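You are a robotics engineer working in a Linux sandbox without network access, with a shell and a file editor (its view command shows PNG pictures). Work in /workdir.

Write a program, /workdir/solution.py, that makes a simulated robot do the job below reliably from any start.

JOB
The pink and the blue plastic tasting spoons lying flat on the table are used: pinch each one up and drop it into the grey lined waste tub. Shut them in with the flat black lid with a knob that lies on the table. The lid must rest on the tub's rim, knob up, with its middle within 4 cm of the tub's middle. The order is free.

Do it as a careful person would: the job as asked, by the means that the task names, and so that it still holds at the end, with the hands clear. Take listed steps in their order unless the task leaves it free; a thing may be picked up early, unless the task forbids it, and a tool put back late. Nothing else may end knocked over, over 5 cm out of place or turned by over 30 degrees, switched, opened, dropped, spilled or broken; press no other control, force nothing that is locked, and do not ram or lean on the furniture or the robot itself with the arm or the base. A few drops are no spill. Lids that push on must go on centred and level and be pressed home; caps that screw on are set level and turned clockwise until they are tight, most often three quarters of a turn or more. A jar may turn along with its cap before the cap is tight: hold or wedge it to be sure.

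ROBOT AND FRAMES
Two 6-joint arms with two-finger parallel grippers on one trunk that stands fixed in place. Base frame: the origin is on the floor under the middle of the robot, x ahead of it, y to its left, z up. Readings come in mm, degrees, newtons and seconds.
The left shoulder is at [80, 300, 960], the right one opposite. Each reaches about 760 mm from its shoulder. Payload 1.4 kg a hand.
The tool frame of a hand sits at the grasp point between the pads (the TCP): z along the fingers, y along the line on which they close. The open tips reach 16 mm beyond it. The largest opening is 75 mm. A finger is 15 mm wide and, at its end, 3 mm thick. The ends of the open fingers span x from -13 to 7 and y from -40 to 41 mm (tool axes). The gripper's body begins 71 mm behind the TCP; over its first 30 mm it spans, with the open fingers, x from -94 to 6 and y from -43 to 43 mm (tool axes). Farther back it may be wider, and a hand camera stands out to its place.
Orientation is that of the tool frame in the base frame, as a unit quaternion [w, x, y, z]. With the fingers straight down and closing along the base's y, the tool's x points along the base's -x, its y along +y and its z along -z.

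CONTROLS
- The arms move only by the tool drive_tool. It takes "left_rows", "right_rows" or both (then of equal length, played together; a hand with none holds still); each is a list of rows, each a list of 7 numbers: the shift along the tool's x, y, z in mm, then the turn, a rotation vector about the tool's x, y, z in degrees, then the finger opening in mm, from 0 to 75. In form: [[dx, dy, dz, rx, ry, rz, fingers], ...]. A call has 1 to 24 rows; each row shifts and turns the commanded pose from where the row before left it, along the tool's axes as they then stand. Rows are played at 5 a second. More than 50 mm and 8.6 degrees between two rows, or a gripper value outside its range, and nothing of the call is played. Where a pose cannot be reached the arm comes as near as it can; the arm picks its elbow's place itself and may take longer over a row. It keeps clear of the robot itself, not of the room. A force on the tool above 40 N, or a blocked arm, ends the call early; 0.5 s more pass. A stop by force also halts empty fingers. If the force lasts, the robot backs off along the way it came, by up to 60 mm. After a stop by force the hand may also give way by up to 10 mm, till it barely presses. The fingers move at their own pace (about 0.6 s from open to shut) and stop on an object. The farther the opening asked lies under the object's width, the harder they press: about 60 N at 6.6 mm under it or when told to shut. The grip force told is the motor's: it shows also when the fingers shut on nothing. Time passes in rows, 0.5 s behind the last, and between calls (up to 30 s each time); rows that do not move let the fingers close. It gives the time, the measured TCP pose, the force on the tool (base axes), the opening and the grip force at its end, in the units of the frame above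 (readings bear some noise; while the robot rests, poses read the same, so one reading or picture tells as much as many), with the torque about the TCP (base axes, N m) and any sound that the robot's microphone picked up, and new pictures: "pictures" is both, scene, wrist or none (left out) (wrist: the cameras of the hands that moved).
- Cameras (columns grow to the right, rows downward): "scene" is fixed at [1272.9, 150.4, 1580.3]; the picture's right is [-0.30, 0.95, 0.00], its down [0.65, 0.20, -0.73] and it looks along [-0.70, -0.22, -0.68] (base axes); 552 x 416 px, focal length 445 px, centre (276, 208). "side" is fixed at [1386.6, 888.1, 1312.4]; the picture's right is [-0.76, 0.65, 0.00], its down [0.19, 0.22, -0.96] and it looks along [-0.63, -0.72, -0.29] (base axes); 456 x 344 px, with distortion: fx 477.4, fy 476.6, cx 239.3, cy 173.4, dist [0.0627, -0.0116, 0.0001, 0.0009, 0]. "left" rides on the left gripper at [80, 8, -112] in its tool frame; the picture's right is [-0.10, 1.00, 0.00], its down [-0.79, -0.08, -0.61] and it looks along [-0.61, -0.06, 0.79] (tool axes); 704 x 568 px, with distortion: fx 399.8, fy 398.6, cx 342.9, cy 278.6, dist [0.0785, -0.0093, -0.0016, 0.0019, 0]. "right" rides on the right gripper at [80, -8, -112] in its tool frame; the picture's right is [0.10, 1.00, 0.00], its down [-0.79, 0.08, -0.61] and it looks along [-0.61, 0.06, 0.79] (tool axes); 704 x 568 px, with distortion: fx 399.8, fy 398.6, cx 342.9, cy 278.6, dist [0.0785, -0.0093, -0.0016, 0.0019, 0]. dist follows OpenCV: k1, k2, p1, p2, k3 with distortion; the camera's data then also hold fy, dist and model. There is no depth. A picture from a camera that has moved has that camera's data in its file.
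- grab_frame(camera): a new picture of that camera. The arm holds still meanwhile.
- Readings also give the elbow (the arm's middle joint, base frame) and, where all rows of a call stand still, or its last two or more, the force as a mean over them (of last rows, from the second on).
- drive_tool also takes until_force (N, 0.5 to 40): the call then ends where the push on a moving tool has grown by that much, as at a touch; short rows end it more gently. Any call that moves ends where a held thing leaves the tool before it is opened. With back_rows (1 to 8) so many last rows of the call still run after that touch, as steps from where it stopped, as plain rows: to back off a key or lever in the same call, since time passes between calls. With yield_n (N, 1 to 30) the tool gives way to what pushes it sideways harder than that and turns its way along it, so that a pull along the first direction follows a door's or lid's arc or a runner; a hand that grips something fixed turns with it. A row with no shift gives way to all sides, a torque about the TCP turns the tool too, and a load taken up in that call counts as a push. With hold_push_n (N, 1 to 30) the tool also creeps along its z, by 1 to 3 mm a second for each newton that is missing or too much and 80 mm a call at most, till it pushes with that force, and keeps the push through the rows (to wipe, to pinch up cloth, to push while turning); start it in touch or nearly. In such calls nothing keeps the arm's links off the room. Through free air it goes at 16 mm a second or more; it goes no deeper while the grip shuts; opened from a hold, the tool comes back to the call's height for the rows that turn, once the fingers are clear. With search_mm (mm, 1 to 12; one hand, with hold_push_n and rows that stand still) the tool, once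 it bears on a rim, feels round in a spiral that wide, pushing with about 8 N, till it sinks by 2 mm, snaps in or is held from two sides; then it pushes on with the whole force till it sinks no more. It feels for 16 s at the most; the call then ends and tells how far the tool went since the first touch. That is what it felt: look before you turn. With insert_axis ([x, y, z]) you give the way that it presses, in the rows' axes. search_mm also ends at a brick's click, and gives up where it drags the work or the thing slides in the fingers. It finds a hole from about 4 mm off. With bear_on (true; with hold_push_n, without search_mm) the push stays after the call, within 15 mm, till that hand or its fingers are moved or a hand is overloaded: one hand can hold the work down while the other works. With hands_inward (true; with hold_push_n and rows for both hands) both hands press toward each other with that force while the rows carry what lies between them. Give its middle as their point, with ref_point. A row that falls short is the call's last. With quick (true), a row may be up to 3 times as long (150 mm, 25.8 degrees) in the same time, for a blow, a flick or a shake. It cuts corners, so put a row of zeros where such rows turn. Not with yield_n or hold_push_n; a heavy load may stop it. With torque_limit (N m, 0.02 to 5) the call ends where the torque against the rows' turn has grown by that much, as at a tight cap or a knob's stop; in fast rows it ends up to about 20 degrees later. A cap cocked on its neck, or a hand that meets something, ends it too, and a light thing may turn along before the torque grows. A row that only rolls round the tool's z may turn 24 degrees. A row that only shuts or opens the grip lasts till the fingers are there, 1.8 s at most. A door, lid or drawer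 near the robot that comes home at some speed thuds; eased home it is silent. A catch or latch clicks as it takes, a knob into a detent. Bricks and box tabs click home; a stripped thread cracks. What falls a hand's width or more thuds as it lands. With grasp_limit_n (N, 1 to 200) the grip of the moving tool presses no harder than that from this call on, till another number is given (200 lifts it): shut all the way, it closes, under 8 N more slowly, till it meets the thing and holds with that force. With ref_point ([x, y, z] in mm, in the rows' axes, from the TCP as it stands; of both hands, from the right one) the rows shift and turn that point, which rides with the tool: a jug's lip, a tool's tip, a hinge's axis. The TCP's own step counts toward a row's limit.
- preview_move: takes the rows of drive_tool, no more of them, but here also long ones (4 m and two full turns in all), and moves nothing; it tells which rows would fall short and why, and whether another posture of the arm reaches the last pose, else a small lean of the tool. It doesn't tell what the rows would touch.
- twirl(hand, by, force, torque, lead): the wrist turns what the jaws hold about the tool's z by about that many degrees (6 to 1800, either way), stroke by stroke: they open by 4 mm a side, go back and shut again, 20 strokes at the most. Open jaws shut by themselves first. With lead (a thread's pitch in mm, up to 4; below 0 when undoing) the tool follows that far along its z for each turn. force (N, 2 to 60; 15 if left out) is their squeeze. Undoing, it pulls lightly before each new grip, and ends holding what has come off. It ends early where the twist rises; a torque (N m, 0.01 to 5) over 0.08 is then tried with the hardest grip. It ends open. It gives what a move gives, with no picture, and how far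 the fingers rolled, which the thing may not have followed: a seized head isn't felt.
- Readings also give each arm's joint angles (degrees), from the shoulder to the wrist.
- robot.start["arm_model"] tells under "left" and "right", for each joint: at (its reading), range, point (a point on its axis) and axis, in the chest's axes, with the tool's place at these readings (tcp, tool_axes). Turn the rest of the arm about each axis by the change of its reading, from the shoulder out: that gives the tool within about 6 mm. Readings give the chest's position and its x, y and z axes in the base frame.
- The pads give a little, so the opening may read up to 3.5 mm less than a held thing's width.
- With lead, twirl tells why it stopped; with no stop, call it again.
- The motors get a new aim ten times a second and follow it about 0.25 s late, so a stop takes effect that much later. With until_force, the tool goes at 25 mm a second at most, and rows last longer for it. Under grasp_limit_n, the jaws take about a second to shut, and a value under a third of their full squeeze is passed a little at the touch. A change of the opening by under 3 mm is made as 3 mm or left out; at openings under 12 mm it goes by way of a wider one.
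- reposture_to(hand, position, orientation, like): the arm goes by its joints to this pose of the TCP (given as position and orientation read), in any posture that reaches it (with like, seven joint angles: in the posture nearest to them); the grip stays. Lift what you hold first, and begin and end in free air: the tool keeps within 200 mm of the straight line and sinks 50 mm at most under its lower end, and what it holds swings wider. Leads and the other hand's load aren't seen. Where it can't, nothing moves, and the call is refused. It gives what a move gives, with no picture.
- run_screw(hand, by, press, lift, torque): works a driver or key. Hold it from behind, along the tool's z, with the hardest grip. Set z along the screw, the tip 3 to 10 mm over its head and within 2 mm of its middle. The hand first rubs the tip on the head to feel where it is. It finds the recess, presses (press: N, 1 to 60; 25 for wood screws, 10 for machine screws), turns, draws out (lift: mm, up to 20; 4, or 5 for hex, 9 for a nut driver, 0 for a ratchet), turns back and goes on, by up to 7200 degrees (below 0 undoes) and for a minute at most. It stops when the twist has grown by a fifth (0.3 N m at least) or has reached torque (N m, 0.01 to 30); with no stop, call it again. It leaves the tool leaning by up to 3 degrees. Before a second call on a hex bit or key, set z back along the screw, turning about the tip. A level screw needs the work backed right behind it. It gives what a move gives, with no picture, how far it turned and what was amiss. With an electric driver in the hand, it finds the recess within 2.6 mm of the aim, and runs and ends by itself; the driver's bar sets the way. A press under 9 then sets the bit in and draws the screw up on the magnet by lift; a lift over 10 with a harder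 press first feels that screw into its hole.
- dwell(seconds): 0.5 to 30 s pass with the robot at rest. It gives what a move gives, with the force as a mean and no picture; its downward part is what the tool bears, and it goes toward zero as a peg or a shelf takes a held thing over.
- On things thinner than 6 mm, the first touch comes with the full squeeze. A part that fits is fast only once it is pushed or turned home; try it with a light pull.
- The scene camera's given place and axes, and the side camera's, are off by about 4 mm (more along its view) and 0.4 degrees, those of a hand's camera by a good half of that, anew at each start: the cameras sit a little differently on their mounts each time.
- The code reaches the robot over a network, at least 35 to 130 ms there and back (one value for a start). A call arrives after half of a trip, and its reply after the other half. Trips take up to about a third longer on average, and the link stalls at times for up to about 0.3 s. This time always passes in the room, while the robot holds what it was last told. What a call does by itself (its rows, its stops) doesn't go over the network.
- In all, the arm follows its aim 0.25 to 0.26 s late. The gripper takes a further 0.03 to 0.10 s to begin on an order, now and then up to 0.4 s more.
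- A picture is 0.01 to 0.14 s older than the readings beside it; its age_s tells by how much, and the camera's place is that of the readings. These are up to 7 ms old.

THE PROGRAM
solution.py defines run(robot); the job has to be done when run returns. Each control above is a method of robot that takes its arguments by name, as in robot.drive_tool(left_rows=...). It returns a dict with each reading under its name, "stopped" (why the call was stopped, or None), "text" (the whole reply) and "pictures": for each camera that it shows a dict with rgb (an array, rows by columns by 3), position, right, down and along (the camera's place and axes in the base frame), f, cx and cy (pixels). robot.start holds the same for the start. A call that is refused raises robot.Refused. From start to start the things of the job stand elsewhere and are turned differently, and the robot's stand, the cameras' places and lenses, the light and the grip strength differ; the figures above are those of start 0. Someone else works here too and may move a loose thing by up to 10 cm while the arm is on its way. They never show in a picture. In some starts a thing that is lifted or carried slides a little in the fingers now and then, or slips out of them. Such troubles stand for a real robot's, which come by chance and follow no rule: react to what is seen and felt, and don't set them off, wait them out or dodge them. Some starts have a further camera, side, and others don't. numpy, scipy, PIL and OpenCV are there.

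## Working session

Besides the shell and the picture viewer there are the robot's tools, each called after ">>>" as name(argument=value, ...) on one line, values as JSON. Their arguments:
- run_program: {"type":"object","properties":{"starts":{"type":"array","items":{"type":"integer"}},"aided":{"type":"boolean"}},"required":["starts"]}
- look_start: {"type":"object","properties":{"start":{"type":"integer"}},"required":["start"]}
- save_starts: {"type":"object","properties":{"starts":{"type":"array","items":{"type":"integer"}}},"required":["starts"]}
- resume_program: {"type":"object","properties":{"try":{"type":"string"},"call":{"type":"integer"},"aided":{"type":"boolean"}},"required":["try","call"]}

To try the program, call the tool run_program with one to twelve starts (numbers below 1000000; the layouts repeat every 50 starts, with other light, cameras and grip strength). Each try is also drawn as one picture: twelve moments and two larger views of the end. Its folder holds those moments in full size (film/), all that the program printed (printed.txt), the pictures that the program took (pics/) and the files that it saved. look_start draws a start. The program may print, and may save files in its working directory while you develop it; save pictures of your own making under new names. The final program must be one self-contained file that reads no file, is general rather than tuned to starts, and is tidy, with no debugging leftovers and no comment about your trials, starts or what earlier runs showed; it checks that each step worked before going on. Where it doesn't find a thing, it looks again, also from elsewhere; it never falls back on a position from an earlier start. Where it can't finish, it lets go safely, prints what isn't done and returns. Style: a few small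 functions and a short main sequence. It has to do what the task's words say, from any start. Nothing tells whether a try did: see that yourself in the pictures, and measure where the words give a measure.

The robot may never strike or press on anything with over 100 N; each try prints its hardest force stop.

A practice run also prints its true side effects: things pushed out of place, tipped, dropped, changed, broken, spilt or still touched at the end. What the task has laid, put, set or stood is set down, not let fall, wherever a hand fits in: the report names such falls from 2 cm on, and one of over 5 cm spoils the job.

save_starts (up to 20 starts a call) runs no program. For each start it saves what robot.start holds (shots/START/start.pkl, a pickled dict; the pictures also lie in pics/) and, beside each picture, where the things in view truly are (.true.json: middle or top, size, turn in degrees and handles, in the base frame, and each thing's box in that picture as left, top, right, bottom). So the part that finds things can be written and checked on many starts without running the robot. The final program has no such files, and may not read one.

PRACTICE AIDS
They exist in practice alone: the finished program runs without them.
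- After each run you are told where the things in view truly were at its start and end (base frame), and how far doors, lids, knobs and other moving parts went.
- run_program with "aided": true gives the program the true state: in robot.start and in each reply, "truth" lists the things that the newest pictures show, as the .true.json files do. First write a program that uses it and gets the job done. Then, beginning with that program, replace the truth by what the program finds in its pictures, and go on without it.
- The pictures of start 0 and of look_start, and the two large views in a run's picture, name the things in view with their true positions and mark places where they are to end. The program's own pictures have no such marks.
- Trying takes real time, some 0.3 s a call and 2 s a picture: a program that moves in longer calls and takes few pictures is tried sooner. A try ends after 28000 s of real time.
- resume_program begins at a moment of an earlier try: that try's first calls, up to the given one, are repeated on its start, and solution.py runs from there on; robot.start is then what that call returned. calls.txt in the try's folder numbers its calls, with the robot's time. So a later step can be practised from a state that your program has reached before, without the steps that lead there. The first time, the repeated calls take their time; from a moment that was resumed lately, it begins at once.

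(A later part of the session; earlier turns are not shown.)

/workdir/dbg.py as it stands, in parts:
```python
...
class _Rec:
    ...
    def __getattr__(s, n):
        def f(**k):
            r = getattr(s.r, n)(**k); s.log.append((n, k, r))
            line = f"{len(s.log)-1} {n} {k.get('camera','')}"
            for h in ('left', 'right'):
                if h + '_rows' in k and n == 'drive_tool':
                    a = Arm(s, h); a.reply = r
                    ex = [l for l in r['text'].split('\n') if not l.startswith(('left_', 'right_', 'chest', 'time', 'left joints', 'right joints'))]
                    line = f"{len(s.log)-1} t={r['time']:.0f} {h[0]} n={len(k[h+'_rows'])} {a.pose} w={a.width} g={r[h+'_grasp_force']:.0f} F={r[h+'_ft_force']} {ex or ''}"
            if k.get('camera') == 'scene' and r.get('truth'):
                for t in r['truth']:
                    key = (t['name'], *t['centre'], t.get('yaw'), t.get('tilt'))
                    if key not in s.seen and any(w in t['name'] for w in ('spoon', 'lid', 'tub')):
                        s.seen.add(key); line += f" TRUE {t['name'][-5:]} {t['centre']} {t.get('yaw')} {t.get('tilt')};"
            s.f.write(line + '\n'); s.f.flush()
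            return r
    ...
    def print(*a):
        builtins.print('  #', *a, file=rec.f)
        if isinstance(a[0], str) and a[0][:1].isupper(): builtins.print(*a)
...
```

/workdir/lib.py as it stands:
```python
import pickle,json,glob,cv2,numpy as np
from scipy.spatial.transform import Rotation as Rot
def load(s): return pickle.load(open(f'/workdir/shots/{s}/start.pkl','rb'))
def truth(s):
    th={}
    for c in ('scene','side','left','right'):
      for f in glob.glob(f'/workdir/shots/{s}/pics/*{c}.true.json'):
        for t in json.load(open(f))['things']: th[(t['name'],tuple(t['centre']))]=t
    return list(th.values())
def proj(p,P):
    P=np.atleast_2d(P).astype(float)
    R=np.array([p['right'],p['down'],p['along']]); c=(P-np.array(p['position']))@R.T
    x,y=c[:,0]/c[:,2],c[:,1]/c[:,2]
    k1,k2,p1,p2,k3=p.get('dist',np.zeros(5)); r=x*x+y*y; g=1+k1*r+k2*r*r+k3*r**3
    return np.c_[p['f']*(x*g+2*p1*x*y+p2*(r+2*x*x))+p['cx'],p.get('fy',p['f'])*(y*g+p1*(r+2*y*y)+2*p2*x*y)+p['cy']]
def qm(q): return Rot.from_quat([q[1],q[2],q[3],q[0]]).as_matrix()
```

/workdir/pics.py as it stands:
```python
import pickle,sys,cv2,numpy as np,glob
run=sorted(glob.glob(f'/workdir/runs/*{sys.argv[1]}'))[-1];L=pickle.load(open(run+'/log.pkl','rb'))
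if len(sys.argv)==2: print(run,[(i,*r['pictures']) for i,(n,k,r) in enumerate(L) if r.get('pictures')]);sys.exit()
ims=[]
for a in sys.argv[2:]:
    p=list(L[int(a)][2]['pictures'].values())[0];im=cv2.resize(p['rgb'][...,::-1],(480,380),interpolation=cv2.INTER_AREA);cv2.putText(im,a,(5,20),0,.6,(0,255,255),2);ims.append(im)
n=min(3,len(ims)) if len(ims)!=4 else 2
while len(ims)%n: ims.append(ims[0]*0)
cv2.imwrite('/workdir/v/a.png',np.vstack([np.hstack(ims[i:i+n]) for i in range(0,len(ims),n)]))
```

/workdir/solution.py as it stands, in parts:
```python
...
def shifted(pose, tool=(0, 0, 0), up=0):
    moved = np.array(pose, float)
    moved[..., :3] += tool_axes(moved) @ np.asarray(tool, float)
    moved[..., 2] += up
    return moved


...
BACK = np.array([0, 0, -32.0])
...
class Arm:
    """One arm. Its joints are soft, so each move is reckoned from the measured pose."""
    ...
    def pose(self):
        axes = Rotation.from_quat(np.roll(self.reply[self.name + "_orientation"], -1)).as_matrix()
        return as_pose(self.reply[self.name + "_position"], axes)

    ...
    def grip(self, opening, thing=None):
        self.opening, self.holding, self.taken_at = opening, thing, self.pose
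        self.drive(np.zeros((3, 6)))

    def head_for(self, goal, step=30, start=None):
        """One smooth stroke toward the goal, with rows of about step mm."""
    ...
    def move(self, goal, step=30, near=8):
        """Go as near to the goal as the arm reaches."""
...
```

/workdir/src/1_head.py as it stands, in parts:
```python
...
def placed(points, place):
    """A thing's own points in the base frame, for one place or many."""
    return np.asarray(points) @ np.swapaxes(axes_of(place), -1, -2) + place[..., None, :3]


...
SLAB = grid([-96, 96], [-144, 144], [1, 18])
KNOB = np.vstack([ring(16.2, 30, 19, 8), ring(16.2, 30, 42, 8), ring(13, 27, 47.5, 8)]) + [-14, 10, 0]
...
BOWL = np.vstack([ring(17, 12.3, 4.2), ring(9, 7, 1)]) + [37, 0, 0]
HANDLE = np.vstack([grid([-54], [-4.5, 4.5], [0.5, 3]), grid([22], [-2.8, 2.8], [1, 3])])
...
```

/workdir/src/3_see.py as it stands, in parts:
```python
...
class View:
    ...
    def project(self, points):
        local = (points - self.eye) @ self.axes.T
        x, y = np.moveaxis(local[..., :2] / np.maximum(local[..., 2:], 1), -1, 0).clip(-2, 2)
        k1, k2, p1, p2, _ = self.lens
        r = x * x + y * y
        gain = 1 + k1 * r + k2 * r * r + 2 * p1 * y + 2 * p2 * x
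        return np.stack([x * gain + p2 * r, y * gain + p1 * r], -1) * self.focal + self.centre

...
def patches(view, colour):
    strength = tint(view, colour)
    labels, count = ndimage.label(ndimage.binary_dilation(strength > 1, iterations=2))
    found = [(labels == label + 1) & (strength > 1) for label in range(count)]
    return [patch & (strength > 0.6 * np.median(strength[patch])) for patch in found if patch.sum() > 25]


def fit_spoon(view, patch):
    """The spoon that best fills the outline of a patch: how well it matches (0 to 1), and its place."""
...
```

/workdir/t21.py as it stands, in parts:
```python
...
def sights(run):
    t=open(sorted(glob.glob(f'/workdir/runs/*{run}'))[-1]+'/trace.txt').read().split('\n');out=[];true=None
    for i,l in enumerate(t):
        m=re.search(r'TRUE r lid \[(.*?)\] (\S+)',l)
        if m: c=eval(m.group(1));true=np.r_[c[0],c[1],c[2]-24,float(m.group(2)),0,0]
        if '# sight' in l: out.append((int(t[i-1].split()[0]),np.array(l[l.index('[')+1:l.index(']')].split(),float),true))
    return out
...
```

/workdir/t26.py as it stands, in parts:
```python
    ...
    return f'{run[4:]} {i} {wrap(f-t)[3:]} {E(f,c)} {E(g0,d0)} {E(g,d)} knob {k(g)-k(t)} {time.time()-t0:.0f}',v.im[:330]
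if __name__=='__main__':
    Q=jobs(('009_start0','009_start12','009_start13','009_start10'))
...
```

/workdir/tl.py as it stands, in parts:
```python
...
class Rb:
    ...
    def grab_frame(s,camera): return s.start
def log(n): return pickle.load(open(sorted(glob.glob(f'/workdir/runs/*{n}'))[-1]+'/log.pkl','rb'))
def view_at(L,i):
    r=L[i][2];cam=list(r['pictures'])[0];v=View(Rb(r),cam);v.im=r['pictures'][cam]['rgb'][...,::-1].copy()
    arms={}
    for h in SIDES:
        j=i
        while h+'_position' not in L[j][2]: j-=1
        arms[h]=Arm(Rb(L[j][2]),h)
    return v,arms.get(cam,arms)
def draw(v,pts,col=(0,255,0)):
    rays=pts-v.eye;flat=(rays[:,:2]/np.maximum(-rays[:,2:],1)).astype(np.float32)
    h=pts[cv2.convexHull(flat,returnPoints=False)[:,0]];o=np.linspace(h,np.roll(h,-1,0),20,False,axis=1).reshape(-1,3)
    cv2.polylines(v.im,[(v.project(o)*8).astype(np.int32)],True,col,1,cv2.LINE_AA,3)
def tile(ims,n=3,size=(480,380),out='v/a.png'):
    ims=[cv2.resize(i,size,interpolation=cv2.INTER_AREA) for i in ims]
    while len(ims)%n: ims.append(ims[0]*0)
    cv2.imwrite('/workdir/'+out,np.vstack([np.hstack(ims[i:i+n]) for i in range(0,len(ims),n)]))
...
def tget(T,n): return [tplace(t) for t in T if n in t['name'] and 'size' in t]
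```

```bash
cd /workdir; for s in 4 7; do echo == $s; grep -B2 "# spoon" runs/010_start$s/trace.txt | grep -v '^--\|# tub\|# lid' | cut -c1-110 | grep -B1 -A1 "grab_frame left" | grep -v '^--' | paste - - - | sed -n '1,4p;9,10p'; done
```

```text
== 4
11 t=20 l n=7 [224.2 176.4 826.3  33.9   3.9 -19.8] w=45.1 g=0 F=[0.2, 0.7, 1.8] 	12 grab_frame left	  # spoon pink 0.89 [197.8 170.3 750.1  18.4  -0.7   1.6]
13 t=22 l n=4 [204.7 172.  793.8  29.2   2.9 -19.2] w=45.1 g=0 F=[1.1, -0.2, 1.9] 	14 grab_frame left	  # spoon pink 0.83 [204.7 172.1 739.5  18.6  -0.2  -2. ]
42 t=67 l n=3 [431.8 214.9 823.4  61.1  -4.2 -20. ] w=45.1 g=0 F=[-4.2, 0.0, 0.0] 	43 grab_frame left	  # spoon blue 0.95 [435.6 199.4 747.4  26.6   0.4   0.4]
44 t=69 l n=4 [421.8 207.9 795.   57.5  -8.  -19.4] w=45.1 g=0 F=[1.2, -0.1, 1.3] 	45 grab_frame left	  # spoon blue 0.5 [436.1 199.4 739.   32.2  19.6   8.3]
75 t=120 l n=7 [428.3 215.4 827.5  60.9  -4.5 -19.9] w=45.1 g=0 F=[-7.2, -0.5, 1.3] 	76 grab_frame left	  # spoon blue 0.93 [436.5 200.1 747.   27.    0.5   0.5]
78 t=122 l n=3 [417.2 207.3 788.3  57.   -7.9 -19.5] w=45.1 g=0 F=[0.4, 0.4, 1.5] 	79 grab_frame left	  # spoon blue 0.04 [538.1  98.8 736.1  42.4  17.2  -5.8]
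== 7
11 t=20 l n=7 [289.6 153.8 833.9  30.9  -0.5   0.4] w=45.0 g=0 F=[-0.5, 0.6, 2.1] 	12 grab_frame left	  # spoon pink 0.39 [270.1 155.8 727.1  35.3 -16.   -9.7]
19 t=35 l n=7 [288.1 154.  834.3  30.6  -0.5   0.4] w=45.0 g=0 F=[-1.8, 2.0, 2.5] 	20 grab_frame left	  # spoon pink 0.49 [269.  154.7 730.6  30.6   5.6 -10.5]
27 t=49 l n=7 [289.2 153.8 834.7  30.6  -0.7   0.7] w=45.0 g=0 F=[0.7, 1.3, 1.7] 	28 grab_frame left	  # spoon pink 0.38 [270.1 155.1 727.1  35.1 -16.2  -9.8]
35 t=64 l n=7 [286.5 156.  833.3  30.5  -0.1   0.2] w=45.0 g=0 F=[-3.0, 2.0, 1.9] 	36 grab_frame left	  # spoon pink 0.48 [267.9 153.8 732.2  30.5   5.5  -9.5]
78 t=137 l n=7 [485.2 202.9 830.   35.5   0.2   3.5] w=45.0 g=0 F=[-9.7, 2.4, 0.9] 	79 grab_frame left	  # spoon blue 0.51 [ 464.1  199.8  762.7 -144.6   -3.5   15.6]
86 t=151 l n=7 [482.9 204.2 831.7  35.8   0.6   3.7] w=45.0 g=0 F=[-6.7, 1.5, 0.3] 	87 grab_frame left	  # spoon blue 0.63 [ 463.8  200.2  761.2 -144.2   -2.5   12.9]
```

```bash
cd /workdir && cat > t27.py <<'E'
from tl import *
ims=[]
for a in sys.argv[1:]:
    run,i,col=a.split(':');L=log(run);v,arm=view_at(L,int(i));col={'p':'pink','b':'blue'}[col]
    P=patches(v,col);raw=v.im.copy()
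    for p in P:
        cs,_=cv2.findContours(p.astype(np.uint8),cv2.RETR_LIST,cv2.CHAIN_APPROX_NONE);cv2.drawContours(v.im,cs,-1,(0,255,255),1)
    if P:
        c,f=max((fit_spoon(v,p) for p in P),key=lambda x:x[0]);draw(v,placed(BOWL,f));draw(v,placed(HANDLE,f));print(a,round(c,2),f)
    ims.append(v.im[:420,80:620])
tile(ims,3,(540,420))
E
python3 t27.py 010_start4:43:b 010_start4:45:b 010_start4:79:b 010_start7:12:p 010_start7:20:p 010_start7:79:b
```

```text
010_start4:43:b 0.95 [435.6 199.4 747.4  26.6   0.4   0.4]
010_start4:45:b 0.5 [436.1 199.4 739.   32.2  19.6   8.3]
010_start4:79:b 0.04 [538.1  98.8 736.1  42.4  17.2  -5.8]
010_start7:12:p 0.39 [270.1 155.8 727.1  35.3 -16.   -9.7]
010_start7:20:p 0.49 [269.  154.7 730.6  30.6   5.6 -10.5]
010_start7:79:b 0.51 [ 464.1  199.8  762.7 -144.6   -3.5   15.6]
```

View /workdir/v/a.png

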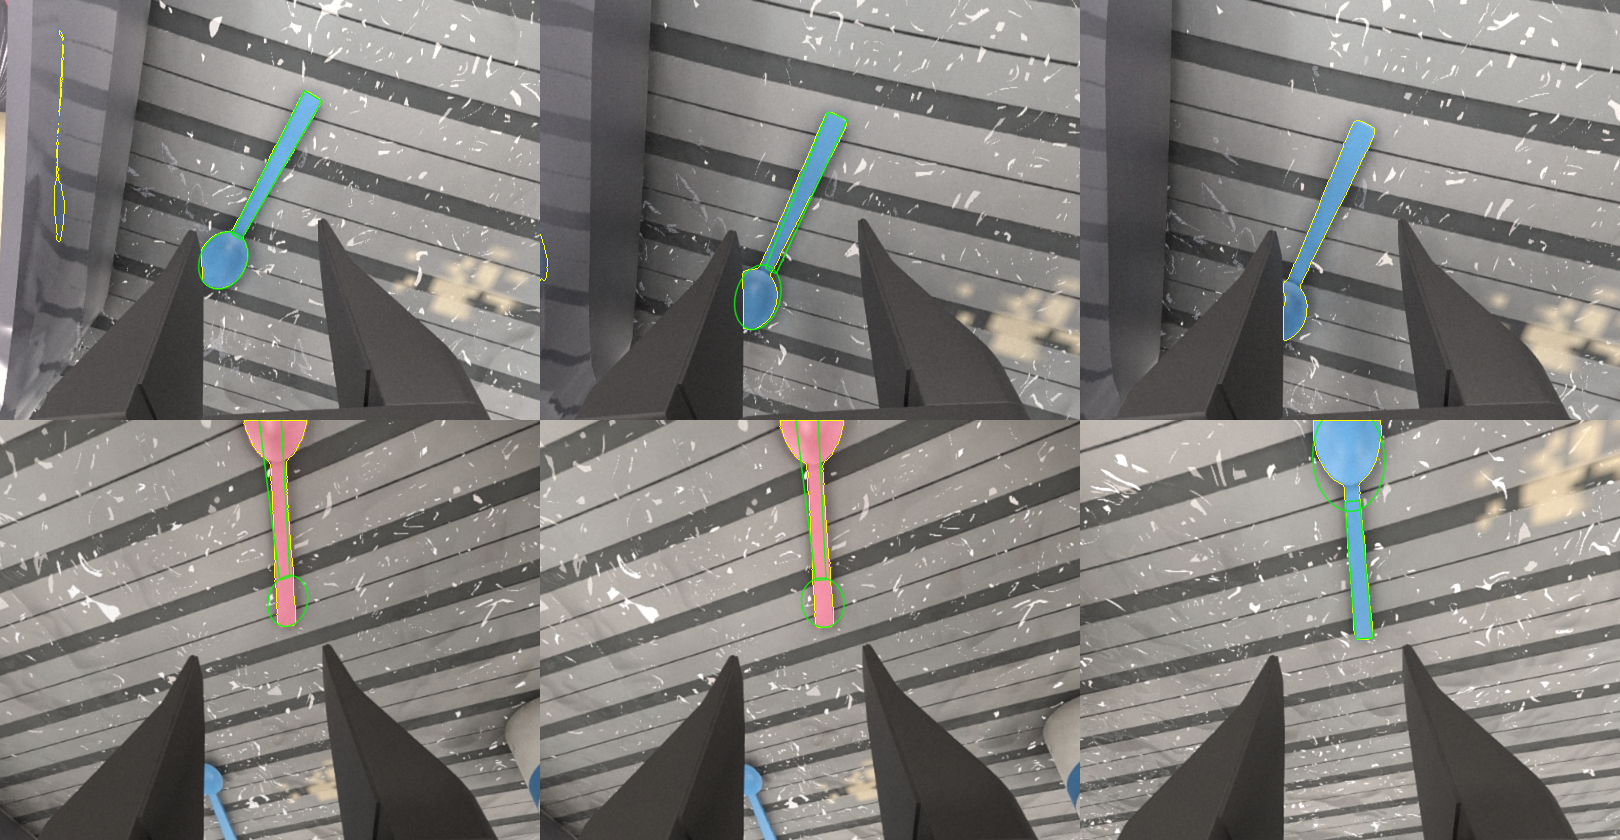

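```bash
cd /workdir && cat > ctx.sh <<'E'
# usage: ctx.sh run pattern nth before after
n=$(grep -n "$2" runs/$1/trace.txt | sed -n "$3p" | cut -d: -f1); sed -n "$((n-$4)),$((n+$5))p" runs/$1/trace.txt | tr -s ' ' | cut -c1-${6:-150}
E
sh ctx.sh 010_start2 "not in the" 1 17 0; echo; sh ctx.sh 010_start2 "Pinch blue" 1 11 0; echo;  sh ctx.sh 010_start10 "not in the" 1 11 0; echo; sh ctx.sh 010_start3 "not in the" 1 11 0;  grep -o "TRUE spoon[^;]*" runs/010_start2/trace.txt runs/010_start3/trace.txt -h | paste -s
```

```text
48 t=82 l n=20 [619.2 122.5 966.7 -35.2 -7.4 40.4] w=45.2 g=0 F=[6.1, -1.4, 1.6] 
49 t=84 l n=8 [625. 117.9 820. -35.8 -7.5 40.5] w=45.2 g=0 F=[-7.3, 1.6, 1.0] 
50 t=86 l n=3 [621.6 116.9 810.5 -36. -8. 40. ] w=45.2 g=0 F=[-0.3, 0.3, 1.9] 
51 grab_frame left
 # spoon blue 0.9 [628.6 82. 762.9 171.5 4. 0.9]
52 t=88 l n=3 [633. 101.6 799. -38.4 -8. 41.1] w=45.2 g=0 F=[-11.9, 2.5, 0.6] 
53 grab_frame left
 # spoon blue 0.86 [625.7 86.3 764.1 168.8 3.1 2.1]
54 t=90 l n=4 [644.4 88.4 790.5 -41.2 -7.9 39.7] w=45.2 g=0 F=[-12.7, 3.1, 0.5] 
55 t=91 l n=5 [645.3 87.5 781.9 -41.2 -8.1 39.6] w=45.2 g=0 F=[3.3, 0.2, 0.9] 
56 t=93 l n=4 [644.3 87.5 776.6 -41.2 -8. 39.5] w=45.2 g=0 F=[-12.8, 3.4, 1.5] 
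57 t=94 l n=4 [647.5 86.8 777.4 -41.3 -7.8 40. ] w=45.2 g=0 F=[3.3, 1.1, 8.4] 
58 grab_frame left
59 t=96 l n=3 [650.3 87.8 775.4 -41.3 -7.4 40.6] w=24.2 g=0 F=[6.5, -1.4, 3.2] 
60 t=97 l n=3 [650.4 87.7 775.2 -41.2 -7.5 40.6] w=19.2 g=0 F=[7.1, -1.5, 3.4] 
61 t=98 l n=3 [650.7 87.5 774.4 -41.3 -7.2 40.8] w=15.0 g=0 F=[-1.0, 1.3, 4.1] 
62 t=100 l n=3 [653.7 86.1 776.9 -41.7 -7.1 41.8] w=0.0 g=39 F=[11.0, -2.1, 3.0] 
 # Trouble: the blue spoon is not in the left hand

179 grab_frame left
 # spoon blue 0.95 [617.2 74.3 758.4 127.7 1.3 -1.8]
180 t=299 l n=5 [620. 73.5 789.6 -62.8 -5.7 42.5] w=34.5 g=0 F=[-13.3, 2.8, 1.3] ['stops so far: 1, the hardest at 40 N']
181 t=300 l n=5 [618.9 73.7 779.1 -62.7 -5.9 42.2] w=34.5 g=0 F=[-4.7, 2.1, 1.6] ['stops so far: 1, the hardest at 40 N']
182 t=302 l n=4 [620.4 72.9 775.6 -62.8 -5.7 42.5] w=34.5 g=0 F=[-0.7, 0.4, 1.5] ['stops so far: 1, the hardest at 40 N']
183 t=303 l n=4 [621.3 72.8 774.9 -62.8 -5.5 42.5] w=34.5 g=0 F=[-2.1, 1.1, 3.0] ['stops so far: 1, the hardest at 40 N']
184 grab_frame left
185 t=305 l n=3 [621.4 73.1 774.1 -62.8 -5.5 42.5] w=24.5 g=0 F=[-8.8, 2.7, 3.9] ['stops so far: 1, the hardest at 40 N']
186 t=306 l n=3 [623.9 73.3 774.3 -62.7 -5. 42.9] w=19.2 g=0 F=[10.4, -0.6, 4.0] ['stops so far: 1, the hardest at 40 N']
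187 t=308 l n=3 [624.3 73.1 773.4 -62.7 -5. 43. ] w=15.0 g=0 F=[-3.1, 1.7, 4.6] ['stops so far: 1, the hardest at 40 N']
188 t=309 l n=3 [626.2 72.3 774.4 -62.7 -4.7 43.7] w=6.5 g=52 F=[4.6, -0.5, 5.0] ['stops so far: 1, the hardest at 40 N']
 # Pinch blue left [-10. 170. -4. 40.] 6.5

55 grab_frame left
 # spoon blue 0.95 [586.6 218.1 745.7 108. 2.5 4.7]
56 t=96 l n=6 [587.5 215.2 772.5 -72.2 1.4 22.2] w=29.6 g=0 F=[10.3, -0.3, -1.6] 
57 t=97 l n=3 [586.8 211.7 774.7 -72.2 1.5 23.4] w=29.6 g=0 F=[9.7, -0.6, -0.9] 
58 t=99 l n=5 [590.9 210.5 773.7 -72.3 2.5 23.9] w=29.6 g=0 F=[3.0, 1.1, 1.1] 
59 t=100 l n=4 [592.4 210.4 772.9 -72.3 2.7 24. ] w=29.6 g=0 F=[0.3, 1.6, 1.6] 
60 grab_frame left
61 t=102 l n=3 [591.5 210.3 769.7 -72.3 2.8 24. ] w=23.9 g=0 F=[0.5, 0.1, 1.1] 
62 t=103 l n=3 [591.5 210.4 767.4 -72.3 2.7 24. ] w=18.6 g=0 F=[-2.5, 0.2, 1.0] 
63 t=104 l n=3 [592.2 209.7 764.7 -72.2 2.8 24.2] w=14.8 g=0 F=[-0.7, 0.0, 2.0] 
64 t=106 l n=3 [592.1 209.6 764.6 -72.4 2.7 24.1] w=0.0 g=42 F=[-1.1, 0.0, 2.3] 
 # Trouble: the blue spoon is not in the left hand

15 t=26 l n=4 [532.6 292. 784.3 -48.4 0.8 4.8] w=30.0 g=0 F=[0.6, 0.8, 1.0] 
16 t=28 l n=3 [525.3 292.6 777.3 -48.5 -0.2 4.3] w=30.0 g=0 F=[3.8, -0.8, -1.0] 
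17 t=29 l n=3 [524.8 293.6 779.1 -48.3 -0.4 3.9] w=30.0 g=0 F=[3.9, -0.8, -1.4] 
18 t=30 l n=3 [526.1 293.2 780.6 -48.3 -0.2 4.2] w=30.0 g=0 F=[-1.8, 0.5, -2.6] 
19 t=32 l n=5 [529.7 293.2 779.5 -48.3 0.4 4.8] w=30.0 g=0 F=[-3.6, 0.7, 0.6] 
20 t=33 l n=4 [533.4 293.1 778.9 -48.3 1.1 5.4] w=30.0 g=0 F=[-2.7, 0.5, 0.7] 
21 grab_frame left
22 t=35 l n=3 [533.1 293.4 776.9 -48.3 1.1 5.5] w=24.0 g=0 F=[0.9, -0.6, 1.5] 
23 t=36 l n=3 [533.2 293.6 775.1 -48.6 1.2 5.6] w=19.0 g=0 F=[-0.1, -0.6, 0.9] 
24 t=37 l n=3 [533.3 293. 772.7 -48.7 1.3 5.7] w=15.0 g=0 F=[-1.6, -0.2, 1.8] 
25 t=39 l n=3 [532.1 293.4 769.7 -48.7 0.9 5.3] w=0.0 g=38 F=[-6.5, -0.3, 1.8] 
 # Trouble: the pink spoon is not in the left hand
TRUE spoon [369.0, 267.0, 752.0] 84.0 0	TRUE spoon [634.0, 84.0, 752.0] 176.0 0	TRUE spoon [371.0, 340.0, 752.0] 84.0 0	TRUE spoon [414.0, 34.0, 953.0] -1.0 9	TRUE spoon [401.0, 45.0, 756.0] 38.0 0	TRUE spoon [631.0, 87.0, 752.0] 173.0 0	TRUE spoon [631.0, 83.0, 752.0] 165.0 0	TRUE spoon [627.0, 86.0, 752.0] 159.0 0	TRUE spoon [625.0, 81.0, 752.0] 149.0 0	TRUE spoon [618.0, 82.0, 752.0] 141.0 0	TRUE spoon [621.0, 81.0, 752.0] 128.0 0	TRUE spoon [407.0, 40.0, 954.0] 169.0 30	TRUE spoon [412.0, 38.0, 764.0] 156.0 11	TRUE spoon [529.0, 289.0, 752.0] -49.0 0	TRUE spoon [698.0, 179.0, 752.0] 175.0 0	TRUE spoon [425.0, 68.0, 952.0] -2.0 10	TRUE spoon [386.0, 59.0, 756.0] -9.0 0	TRUE spoon [431.0, 69.0, 940.0] -179.0 29	TRUE spoon [430.0, 71.0, 765.0] 168.0 11
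```

```bash
cd /workdir && sed -i "s/'chest', 'time', /'chest', 'time', 'stops so far', /" dbg.py; sed -i "s/\['stops so far: [^]]*N'\]//" runs/010*/trace.txt; sh ctx.sh 010_start2 "stopped" 1 8 5 330; echo; sh ctx.sh 010_start6 "stopped" 1 10 22 260; python3 pics.py 010_start2 | tail -c 200;  python3 pics.py 010_start6 | tail -c 420
```

```text
159 t=264 l n=5 [621.6 72.6 790.2 -60.2 -6.2 43.5] w=40.5 g=0 F=[-8.8, 2.8, 0.5] 
160 t=265 l n=5 [622.3 71.6 780.3 -60.2 -6.3 43.4] w=40.5 g=0 F=[-9.7, 1.9, 1.7] 
161 t=267 l n=4 [622.9 71.5 776.1 -60.2 -6.2 43.5] w=40.5 g=0 F=[3.6, -0.7, 1.7] 
162 t=268 l n=4 [622.7 71.6 775.4 -60.2 -6.2 43.5] w=40.2 g=0 F=[1.7, 0.1, 3.9] 
163 grab_frame left
164 t=270 l n=3 [623.6 72. 774.4 -60.2 -6.1 43.6] w=24.2 g=0 F=[-10.6, 3.0, 3.6] 
165 t=271 l n=3 [625.4 71.7 774.2 -60.3 -6. 44. ] w=19.0 g=0 F=[2.9, 0.3, 4.7] 
166 t=273 l n=3 [625.9 71.4 773.8 -60.2 -5.9 44.2] w=15.0 g=0 F=[1.5, 0.7, 5.0] 
167 t=274 l n=3 [630.7 71.5 778.8 -60.2 -5.3 45.2] w=0.0 g=40 F=[4.9, -0.5, -0.6] ['stops so far: 1, the hardest at 40 N', 'stopped in row 1 (left hand): the force on the tool passed its limit at 40 N (the readings are from after the stop); the commanded pose is now the measured one']
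 # Trouble: the blue spoon is not in the left hand
168 t=276 l n=7 [619.8 90.9 810. -59.9 -5.6 44.3] w=0.0 g=40 F=[14.1, -2.6, -2.2] 
169 t=278 l n=8 [594.9 98.9 976.4 -60. -4.6 45.2] w=0.0 g=41 F=[1.0, -0.6, 0.7] 
170 t=280 l n=3 [594.7 97.8 956.7 -59.9 -6. 44.3] w=0.0 g=40 F=[2.7, -1.7, 1.5] 
171 t=285 l n=24 [317.8 559.2 954.8 44.7 -0. 9.7] w=0.0 g=40 F=[2.9, 3.6, 0.5] 

 # spoon blue 0.94 [365.8 176.9 751.2 325.4 -0.5 0.5]
64 t=105 l n=4 [336.1 196.3 778.9 -34.2 -0.8 28. ] w=30.0 g=0 F=[-1.9, 0.5, 2.1] 
65 t=106 l n=3 [342.4 194.2 782.5 -34.3 -0.5 28.7] w=30.0 g=0 F=[-1.0, 0.7, 0.0] 
66 t=108 l n=5 [345.2 193.4 773.2 -34.2 -0.2 29.2] w=30.0 g=0 F=[0.0, 0.2, 1.6] 
67 t=109 l n=4 [344.8 193. 767.2 -34.3 -0.3 28.9] w=30.0 g=0 F=[-0.7, 0.8, 2.8] 
68 t=111 l n=4 [344.9 193.1 766.9 -34.3 -0.4 29.1] w=30.0 g=0 F=[-1.9, 1.7, 9.2] 
69 grab_frame left
70 t=112 l n=3 [343.4 191.4 766.7 -34.4 -0.9 29. ] w=24.0 g=0 F=[-3.6, 1.6, 13.4] 
71 t=114 l n=3 [342.7 190.5 766.4 -34.5 -1.4 29.1] w=19.2 g=1 F=[-6.7, 2.5, 18.4] 
72 t=115 l n=3 [342.1 189.3 766. -34.7 -1.5 29.1] w=16.4 g=6 F=[-9.3, 3.8, 23.3] 
73 t=116 l n=3 [342.3 188.6 767.3 -34.7 -1.7 29.2] w=7.0 g=53 F=[-0.3, 0.0, 0.8] ['stops so far: 1, the hardest at 40 N', 'stopped in row 1 (left hand): the force on the tool passed its limit at 40 N (the readings are from after the stop); the commanded pose i
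 # Pinch blue left [-25. 0. 0. 28.] 7.0
74 t=118 l n=8 [330.8 198.7 812.1 -34.4 -1.4 29.3] w=7.0 g=53 F=[2.0, -1.7, -2.3] 
75 t=120 l n=7 [329.1 199.1 957.1 -34.6 -1.6 28.8] w=7.0 g=53 F=[0.5, 0.8, -2.4] 
76 t=124 l n=17 [447.1 63.3 968.4 39.8 -1. 30. ] w=7.0 g=52 F=[-5.3, 5.1, -3.1] 
77 grab_frame scene TRUE spoon [464.0, 79.0, 953.0] 39.0 2;
 # tub [485.5 68.6 750. 44.5 0. 0. ] 0.54 [0.51]
78 t=127 l n=8 [461.3 49.1 864.2 40.1 0.2 29.8] w=7.0 g=53 F=[-2.4, 1.5, 1.0] 
79 t=128 l n=3 [461.8 48.3 862.9 40.1 -0. 29.8] w=40.0 g=0 F=[-1.9, 1.8, -0.6] 
80 t=130 l n=6 [442. 65.5 947.7 40.1 1.7 29.6] w=40.0 g=0 F=[-0.6, 0.9, -2.1] 
81 t=134 l n=20 [307.5 555.2 958.7 46.5 -0.9 10.3] w=40.0 g=0 F=[-1.1, -1.1, -1.5] 
82 grab_frame scene TRUE spoon [532.0, 66.0, 756.0] -140.0 179; TRUE spoon [484.0, 56.0, 760.0] -19.0 6;
 # tub [484.5 69.3 750. 43.8 0. 0. ] 0.66 [0.65]
83 grab_frame scene
84 grab_frame scene
 # tub [484.5 69.2 750. 45.6 0. 0. ] 0.64 [0.64]
85 grab_frame scene
 # lid [ 621.2 -268. 750. 223.2 0. 0. ] 0.75 [ 2.9 11.9]
 # lid [511.5 40.1 859. 136.1 0. 0. ] 0.29 [12.5 8.5]
 # Carry right 1 [90. 0. 36.] 0
86 t=140 r n=16 [ 591.6 -258.1 963. -47. 0.3 35.8] w=74.8 g=0 F=[-8.5, -3.1, -2.5] 
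87 t=142 r n=6 [ 620.1 -248.5 869.2 -47. -0.3 35.9] w=74.8 g=0 F=[-9.7, -2.6, -0.8] 
88 grab_frame scene
cene'), (199, 'scene'), (200, 'scene'), (201, 'scene'), (205, 'scene'), (206, 'right'), (208, 'scene'), (209, 'right'), (210, 'right'), (216, 'right'), (224, 'scene'), (233, 'scene'), (234, 'scene')]
ne'), (58, 'side'), (61, 'left'), (63, 'left'), (69, 'left'), (77, 'scene'), (82, 'scene'), (83, 'scene'), (84, 'scene'), (85, 'scene'), (88, 'scene'), (89, 'right'), (92, 'scene'), (93, 'right'), (94, 'right'), (103, 'right'), (113, 'scene'), (125, 'scene'), (126, 'scene'), (129, 'scene'), (130, 'right'), (133, 'scene'), (134, 'right'), (135, 'right'), (143, 'right'), (150, 'scene'), (161, 'scene'), (162, 'scene')]
```

```bash
cd /workdir && cat > x1.py <<'E'

def run(robot):
    arm = Arm(robot, "left")
    def tr():
        r = robot.grab_frame(camera="left")
        return [(t["centre"][:2], t.get("yaw")) for t in r["truth"] if "spoon" in t["name"] and abs(t["centre"][0]-630) < 60]
    for arm.opening in (24, 19, 15):
        arm.head_for(shifted(arm.pose, up=float(np.clip(arm.reply["left_ft_force"][2] - 5, -3, 3))))
    print("A", arm.pose[:3], tr())
    for k in range(8):
        arm.grip(7)
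        a = (arm.width, arm.reply["left_grasp_force"], round(arm.pose[2], 1), arm.reply["left_ft_force"][2])
        arm.opening = 15
        arm.head_for(shifted(arm.pose, up=float(np.clip(arm.reply["left_ft_force"][2] - 5, -3, 3))))
        print("N", *a, round(arm.pose[2], 1), tr())
    arm.grip(0, "spoon")
    arm.move(shifted(arm.pose, BACK, 20), 10, near=15)
    print("W", arm.width)
E
cat src/*.py x1.py dbg.py > solution.py
```

```text
(no output)
```

>>> resume_program(try="010_start2", call=57, aided=true)

```text
start 2: the program ran to its end; ended at 131 s after 31 calls; force stops 0; side effects: tasting spoon is still touched; picture: runs/011_start2/film.png
truly, at the start (base frame, mm): tasting spoon middle [369.0, 267.0, 752.0], turned 84.0 degrees; lined waste tub middle [426.0, 18.0, 810.0], turned 0.0 degrees; tasting spoon middle [634.0, 84.0, 752.0], turned 176.0 degrees; chocolate hopper lid middle [460.0, -351.0, 774.0], turned -128.0 degrees; blue striped paper cup middle [605.0, 390.0, 786.0], turned 60.0 degrees; pink striped paper cup middle [605.0, 490.0, 786.0], turned 10.0 degrees; data lead plug middle [678.0, -315.0, 753.0], turned -165.0 degrees; sundae bowl middle [390.0, -620.0, 773.0], turned -90.0 degrees; paper cup middle [605.0, 590.0, 786.0], turned -40.0 degrees; data lead plug middle [706.0, -502.0, 753.0], turned -140.0 degrees; tasting spoon middle [757.0, 445.0, 752.0], turned -85.0 degrees; kitchen scale middle [650.0, -640.0, 759.0], turned -90.0 degrees; green striped paper cup middle [715.0, 590.0, 786.0], turned 160.0 degrees; kitchen scale tare button middle [564.0, -695.0, 769.0], slid to -0.0 (shut 0.0, open 2.0)
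truly, at the end (base frame, mm): tasting spoon middle [401.0, 45.0, 756.0], turned 38.0 degrees; lined waste tub middle [426.0, 18.0, 810.0], turned 0.0 degrees; tasting spoon middle [628.0, 110.0, 793.0], turned 138.0 degrees; chocolate hopper lid middle [460.0, -351.0, 774.0], turned -128.0 degrees; sundae bowl middle [390.0, -620.0, 773.0], turned -90.0 degrees; sundae bowl middle [390.0, -755.0, 773.0], turned -90.0 degrees; blue striped paper cup middle [605.0, 390.0, 786.0], turned 60.0 degrees; small white ice cream cup middle [950.0, 135.0, 804.0], turned -145.0 degrees; kitchen scale tare button middle [564.0, -695.0, 769.0], slid to -0.0 (shut 0.0, open 2.0); tasting spoon middle [757.0, 445.0, 752.0], turned -85.0 degrees; pink striped paper cup middle [605.0, 490.0, 786.0], turned 10.0 degrees; kitchen scale middle [650.0, -640.0, 759.0], turned -90.0 degrees; dial middle [580.0, -820.0, 798.0], turned to 0.0 degrees (shut 0.0, open 355.0); data lead plug middle [678.0, -315.0, 753.0], turned -165.0 degrees; kitchen timer middle [580.0, -820.0, 767.0], turned -90.0 degrees; measuring jug middle [420.0, -960.0, 822.0], turned -70.0 degrees
truly, parts that move: kitchen scale tare button slides from 0 (shut) to 2 (open) mm: -0 at the start, -0 to -0 on the way, -0 at the end; dial turns from 0 (shut) to 355 (open) degrees: 0 at the start, 0 to 0 on the way, 0 at the end
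A [648.1  86.9 774.7] [([637.0, 88.0], 178.0)]
N 7.5 5.8 775.0 1.9 775.0 [([642.0, 96.0], 138.0)]
N 7.5 5.2 774.7 3.6 774.7 [([642.0, 96.0], 138.0)]
N 7.5 3.8 774.3 2.1 774.3 [([641.0, 95.0], 137.0)]
N 7.8 4.0 774.3 3.3 774.6 [([641.0, 94.0], 137.0)]
N 8.0 1.4 775.8 0.2 777.9 [([641.0, 94.0], 138.0)]
N 6.0 0.0 777.5 1.7 776.6 [([641.0, 94.0], 138.0)]
N 7.0 35.7 775.4 1.6 775.1 [([643.0, 95.0], 138.0)]
N 7.8 5.9 775.1 2.6 775.3 [([643.0, 95.0], 139.0)]
W 6.8
calls 32
```

```bash
cd /workdir && sh ctx.sh 010_start6 "# Knob" 1 13 30 130; echo; sh ctx.sh 010_start3 "# Knob" 1 -7 62 130 | grep -v "grab_frame scene$"
```

```text
 # sight [ 623.9 -280.8 743.3 222.8 -0.4 0.9]
94 grab_frame right
 # knob [ 619.6 -275.8 730. 222.8 -0.4 0.9] 0.48
95 t=149 r n=5 [ 621.6 -261. 790.8 -46.8 -2.6 35.5] w=74.8 g=0 F=[5.7, 1.8, 0.6] 
96 t=150 r n=4 [ 620. -258.1 795.5 -47.5 -0.7 35.4] w=74.8 g=0 F=[3.8, 0.6, -1.5] 
97 t=151 r n=3 [ 626.9 -256.3 807.6 -47.5 0. 36. ] w=74.8 g=0 F=[-4.4, -1.2, 0.0] 
98 t=153 r n=3 [ 621.2 -256.8 799.5 -47.1 -1. 35.5] w=74.8 g=0 F=[-12.9, -2.9, 0.0] 
99 t=155 r n=7 [ 636.5 -265.2 786.1 -46.6 -0.5 36.4] w=74.8 g=0 F=[-8.4, 0.0, 4.4] 
100 t=156 r n=5 [ 642.2 -267.8 785.4 -46.6 0. 37.2] w=74.8 g=0 F=[-11.3, 1.7, 9.0] 
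101 t=158 r n=5 [ 647.5 -270.5 784.6 -46.9 0.6 38.3] w=74.8 g=0 F=[0.0, 3.2, 12.4] 
102 t=159 r n=5 [ 646.8 -270.5 784. -47. 0.9 38.2] w=74.8 g=0 F=[-3.2, 3.0, 14.8] 
103 grab_frame right
104 t=161 r n=3 [ 648.6 -278.6 782.8 -47.6 0.8 38.8] w=32.2 g=53 F=[-5.5, 1.4, 13.9] 
 # Knob right 32.2 [13.7 -7.7 15.2] 0.48
105 t=162 r n=5 [ 647.3 -278.1 783.2 -47.2 0.3 38.1] w=32.2 g=52 F=[0.2, -0.1, 7.6] 
106 t=164 r n=5 [ 637.3 -275.2 784.1 -47.5 -1. 35.8] w=31.8 g=50 F=[2.2, -1.6, 6.2] 
107 t=165 r n=4 [ 631. -272.8 785. -47.6 -1.5 34.4] w=31.6 g=50 F=[1.6, 0.0, 4.7] 
108 t=168 r n=10 [ 593.7 -271.5 880.3 -46.8 -4.8 25.5] w=31.6 g=50 F=[-5.0, 0.3, 0.2] ["right hand out of reach, approached as far
109 t=170 r n=6 [ 603.3 -278.6 903.3 -47.3 -3.3 32.7] w=31.6 g=49 F=[4.7, 0.5, -3.2] 
110 t=171 r n=4 [ 609.4 -272.9 926.3 -46.7 -1.1 35.5] w=31.6 g=50 F=[-1.7, -0.1, -3.5] 
111 t=176 r n=24 [501.5 40. 919.4 36.2 -3.1 34.6] w=31.6 g=49 F=[8.2, 6.7, -0.4] 
112 t=178 r n=5 [476.3 77.3 931.1 44.8 -1.3 35.6] w=31.6 g=49 F=[2.7, 2.9, -2.0] 
113 grab_frame scene TRUE r lid [481.0, 67.0, 917.0] -46.0 5;
 # lid [492. 50.6 913.5 314.2 0. 0. ] 0.43 [13.9 9.2]
 # tub [486.5 71.4 750. 46.1 0. 0. ] 0.19 [0.18]
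114 t=180 r n=4 [470.3 95.2 917.3 46.5 -1. 36.2] w=31.6 g=49 F=[-5.3, -5.3, -3.1] 
115 t=182 r n=6 [471.1 97.5 904.3 46.6 -0.9 36.4] w=31.6 g=50 F=[2.0, 1.2, 4.0] 
116 t=183 r n=4 [472. 98.7 898.7 46.3 -0.7 36.9] w=31.6 g=50 F=[0.9, -0.4, 3.8] 
117 t=184 r n=4 [472.3 99.2 897.6 46.3 -0.7 36.9] w=31.6 g=50 F=[3.1, 0.5, 4.8] 
118 t=186 r n=5 [473.7 101.9 896.6 46.2 -0.5 38.2] w=31.6 g=50 F=[-3.1, -5.4, 7.8] 
119 t=187 r n=4 [474.2 102.3 896.5 46.1 -0.4 38.4] w=31.6 g=49 F=[0.5, 0.5, 8.3] 
120 t=189 r n=3 [480.2 104.9 896.3 45.7 -1.1 39.9] w=74.4 g=0 F=[-1.5, -1.6, 6.4] 
121 t=191 r n=7 [461.6 85.9 902.3 45.7 -0.9 35.4] w=74.6 g=0 F=[3.9, 4.5, 0.4] 
122 t=193 r n=6 [462.6 88.7 937.7 45.9 -1.2 39.1] w=74.6 g=0 F=[7.4, 6.3, 0.4] 
123 t=194 r n=3 [463.5 88.9 960. 45.9 -1.3 39.1] w=74.6 g=0 F=[-7.0, -5.9, -4.0] 
124 t=199 r n=24 [ 315.2 -554.9 955.2 -45.3 1.2 10. ] w=74.6 g=0 F=[3.2, -2.6, 0.1] 
125 grab_frame scene TRUE spoon [484.0, 57.0, 760.0] -19.0 7; TRUE r lid [463.0, 97.0, 884.0] -44.0 3;
 # tub [487. 69.7 750. 44.3 0. 0. ] 0.29 [0.26]
126 grab_frame scene
 # lid [369.4 277.4 750. 226.5 0. 0. ] 0.26 [12.1 15.5]
 # lid [466.5 92.5 859. 316.5 0. 0. ] 0.58 [10.8 19.9]
 # Carry right 0 [90. 0. 32.] 0
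127 t=206 r n=24 [452.7 88.1 965.7 45.7 0. 32.3] w=74.6 g=0 F=[-10.0, -11.0, -5.3] 
128 t=207 r n=3 [448.4 95.4 977.8 46.6 -0.1 32.2] w=74.6 g=0 F=[-2.8, -4.5, -1.1] 
ctx.sh: line 2: n--7: arithmetic syntax error in expression (error token is "7")
```

```bash
cd /workdir && sh ctx.sh 010_start3 "# Carry left" 1 21 36 130 | grep -v "grab_frame scene$"; cat > t28.py <<'E'
from tl import *
def rec(run):
    t=open(sorted(glob.glob(f'/workdir/runs/*{run}'))[-1]+'/trace.txt').read().split('\n');out=[]
    g=lambda l:np.array(l[l.index('[')+1:l.index(']')].split(),float)
    return [(int(t[i-1].split()[0]),g(t[i-2]),g(l)) for i,l in enumerate(t) if '# knob' in l]
if __name__=='__main__':
  ims=[]
  for run in sys.argv[1:]:
    L=log(run)
    for i,s,k in rec(run):
        v,a=view_at(L,i);v.im=(255*(v.im/255.)**.55).astype(np.uint8);draw(v,placed(SLAB,s));draw(v,placed(KNOB,s));draw(v,placed(KNOB,k),(0,0,255));ims.append(v.im[:330]);print(run,i,(k-s)[:3])
  tile(ims,3,(530,248))
E
python3 t28.py 010_start6 010_start2 010_start3 010_start10
```

```text
 # Knob right 31.8 [-1.3 -1.1 -2. ] 0.47
102 t=163 r n=6 [ 441.4 -249.3 806.9 61.9 1.7 29.4] w=31.8 g=51 F=[-1.1, -0.5, -4.7] 
103 t=165 r n=5 [ 449.1 -249.8 821.5 62.1 -0.3 30.7] w=31.8 g=50 F=[0.7, 0.3, -4.4] 
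104 t=167 r n=9 [ 450.4 -248.7 956.8 62.1 -1.1 31. ] w=31.8 g=50 F=[0.1, 0.5, -4.9] 
105 t=172 r n=21 [440.6 68.9 968.8 0.5 -0.4 32.9] w=31.8 g=50 F=[-4.9, -6.2, -4.9] 
106 t=173 r n=3 [441.6 69.1 957.2 -0.6 -1. 31.6] w=31.8 g=50 F=[1.6, 1.0, -1.2] 
107 grab_frame scene TRUE r lid [435.0, 44.0, 934.0] -90.0 6;
 # lid [411.8 20.5 909.3 265.4 0. 0. ] 0.32 [7.1 0.8]
 # tub [435. 70.8 750. 170. 0. 0. ] 0.34 [0.26]
108 t=175 r n=4 [443.7 88.7 939.4 3. -1.3 31.1] w=31.8 g=50 F=[-7.5, -9.6, -5.3] 
109 t=177 r n=5 [448.8 97.7 917.7 4.3 -0.9 30.6] w=31.8 g=49 F=[4.9, 6.4, -1.0] 
110 t=178 r n=5 [452.1 99.6 913.3 4.4 -0.1 31.7] w=31.8 g=50 F=[9.6, 11.1, 3.1] 
111 t=180 r n=4 [451.2 99.9 912.6 4.5 0.3 31.7] w=31.8 g=50 F=[3.9, 5.2, 3.1] 
112 t=181 r n=3 [451.4 99.6 912.6 4.4 0. 31.8] w=75.0 g=0 F=[1.6, 1.8, 0.9] 
113 t=183 r n=8 [430.6 91.9 951.1 5. -0.5 31.6] w=75.0 g=0 F=[5.9, 6.0, 2.1] 
114 t=189 r n=24 [ 308.5 -559.3 959.7 -45.9 0.4 9.9] w=75.0 g=0 F=[1.9, -0.1, -1.4] 
115 grab_frame scene TRUE r lid [446.0, 71.0, 884.0] -85.0 3;
 # tub [432.7 61. 750. -1.5 0. 0. ] 0.37 [0.34]
 # lid [ 96.6 143.9 750. 180.1 0. 0. ] 0.35 [1.7 9.6]
 # lid [324. 16.1 859. 269.5 0. 0. ] 0.48 [ 7.2 13.6]
 # Carry left 0 [90. 0. 12.] 0
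117 t=195 l n=20 [324.1 30. 960.8 -0.7 -0.4 12.7] w=75.0 g=0 F=[-4.0, 5.8, -2.6] 
118 t=196 l n=3 [325.8 29.9 984.8 -0.4 0.3 12. ] w=75.0 g=0 F=[-5.5, 5.5, -3.0] 
 # lid [ 326.8 -112.5 859. 451. 0. 0. ] 0.42 [ 7. 10.7]
 # still [41.2]
120 grab_frame left
 # sight [328.8 46.2 844.2 276.7 -1. -2.4]
121 t=199 l n=4 [330.5 55.5 933.1 6. 3. 10.3] w=75.0 g=0 F=[1.4, -2.1, 1.6] 
 # lid [ 325.8 -118.3 859. 452.6 0. 0. ] 0.42 [ 6.2 10.6]
 # still [29.3]
123 grab_frame left
 # sight [327.4 47.9 846.7 275.9 0.1 -2. ]
124 grab_frame left
 # knob [322.7 38. 844.8 275.9 0.1 -2. ] 0.28
125 t=203 l n=4 [325.4 51. 917.7 6.7 2.2 11.9] w=75.0 g=0 F=[5.1, -4.5, 1.1] 
126 t=204 l n=3 [323.5 49.2 921. 6. 1.9 12.5] w=75.0 g=0 F=[3.3, -2.6, 1.3] 
127 t=206 l n=7 [329.2 50. 896. 5.7 1.1 13.2] w=75.0 g=0 F=[-0.4, -1.4, 5.0] 
128 t=207 l n=4 [329.5 50.1 895.1 5.5 0.9 12.7] w=74.8 g=0 F=[-3.8, 2.7, 7.8] 
129 t=209 l n=4 [329.9 50. 894.2 5.5 1. 12.2] w=74.8 g=0 F=[-3.5, 1.9, 13.9] 
130 t=210 l n=4 [330.1 49.8 893.4 5.5 1. 12.1] w=74.5 g=0 F=[-3.1, 2.4, 17.3] 
131 grab_frame left
132 t=212 l n=3 [334.7 33.6 892.3 5.6 -2.4 12.8] w=0.0 g=38 F=[-2.1, -0.1, 15.6] 
 # Trouble: the lid is not in the left hand
133 t=214 l n=8 [323.6 51.1 908.1 6.4 4. 10.7] w=0.0 g=38 F=[-4.4, 6.0, -1.3] 
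134 t=217 l n=7 [329.8 36.5 933.8 5.9 -0.5 12.5] w=0.0 g=38 F=[1.7, -0.1, -2.6] 
135 t=218 l n=3 [329.6 37.1 959.9 5.9 -0.7 12.6] w=0.0 g=38 F=[1.9, -1.3, -2.0] 
136 t=222 l n=20 [313.2 556.1 958.1 45.9 -0.9 9.7] w=0.0 g=39 F=[1.2, 1.2, 0.2] 
137 grab_frame scene TRUE r lid [446.0, 80.0, 884.0] -88.0 3;
 # tub [432.7 57.7 750. 0.6 0. 0. ] 0.39 [0.34]
 # lid [370.1 255.8 750. 178.3 0. 0. ] 0.26 [ 3.4 12.8]
 # lid [325.8 15.6 859. 270. 0. 0. ] 0.43 [ 8.9 12.5]
 # Carry left 0 [90. 0. 12.] 0
139 t=229 l n=20 [324.4 31. 962.8 -0.3 -0.5 11.9] w=74.8 g=0 F=[-2.4, 4.5, -2.2] 
140 t=230 l n=3 [327.5 28.4 984.6 -0. 0. 12.1] w=74.8 g=0 F=[-5.3, 5.6, -4.6] 
010_start6 94 [ -4.3   5.  -13.3]
010_start6 135 [-7.3 -7.7  3.5]
010_start2 210 [ 4.8 -4.3 -2.5]
010_start3 95 [-1.5 -1.7  5.2]
010_start3 124 [-4.7 -9.9 -1.9]
010_start10 107 [-2.6 -0.9  0.8]
```

View /workdir/v/a.png

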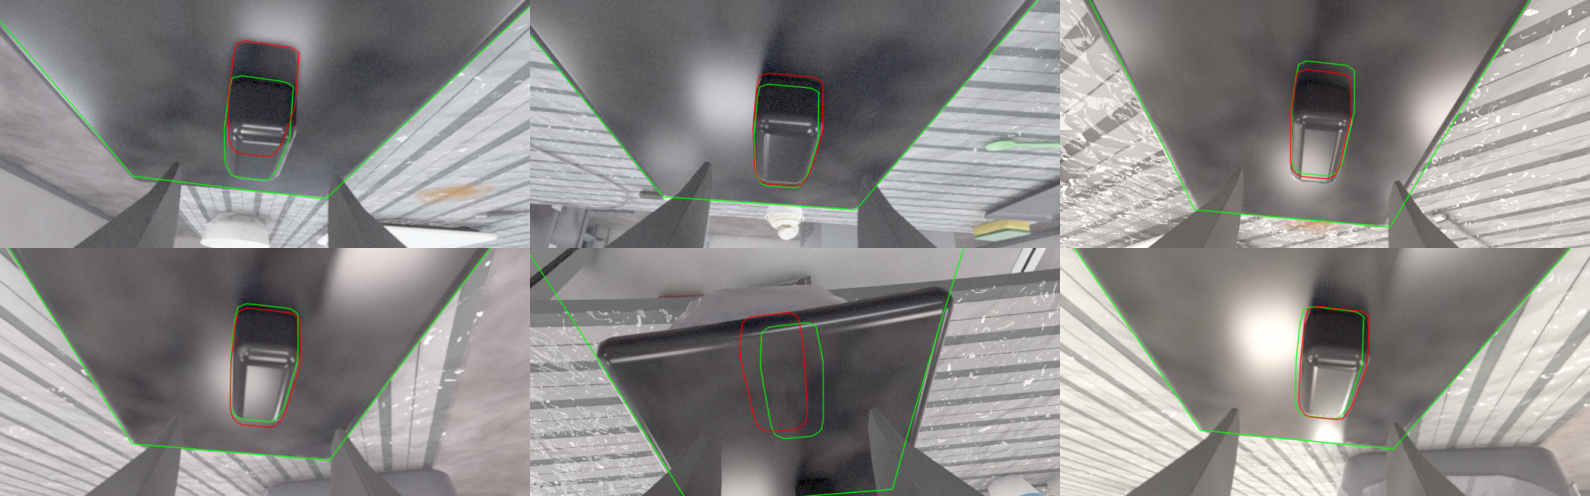

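```bash
cd /workdir && cat > t29.py <<'E'
from tl import *
ims=[]
for a in sys.argv[1:]:
    run,i=a.split(':');L=log(run);v,_=view_at(L,int(i));t=tget(L[int(i)][2]['truth'],'lid')[0];c=v.project(t[None,:3])[0]
    v.im=(255*(v.im/255.)**.7).astype(np.uint8)
    ims.append(cv2.resize(cv2.getRectSubPix(v.im,(200,170),(float(c[0]),float(c[1]))),(500,425),interpolation=cv2.INTER_CUBIC))
tile(ims,3,(500,425))
E
python3 t29.py 010_start3:107 010_start3:115 010_start6:113 010_start2:224 010_start2:233 010_start6:125
```

```text
(no output)
```

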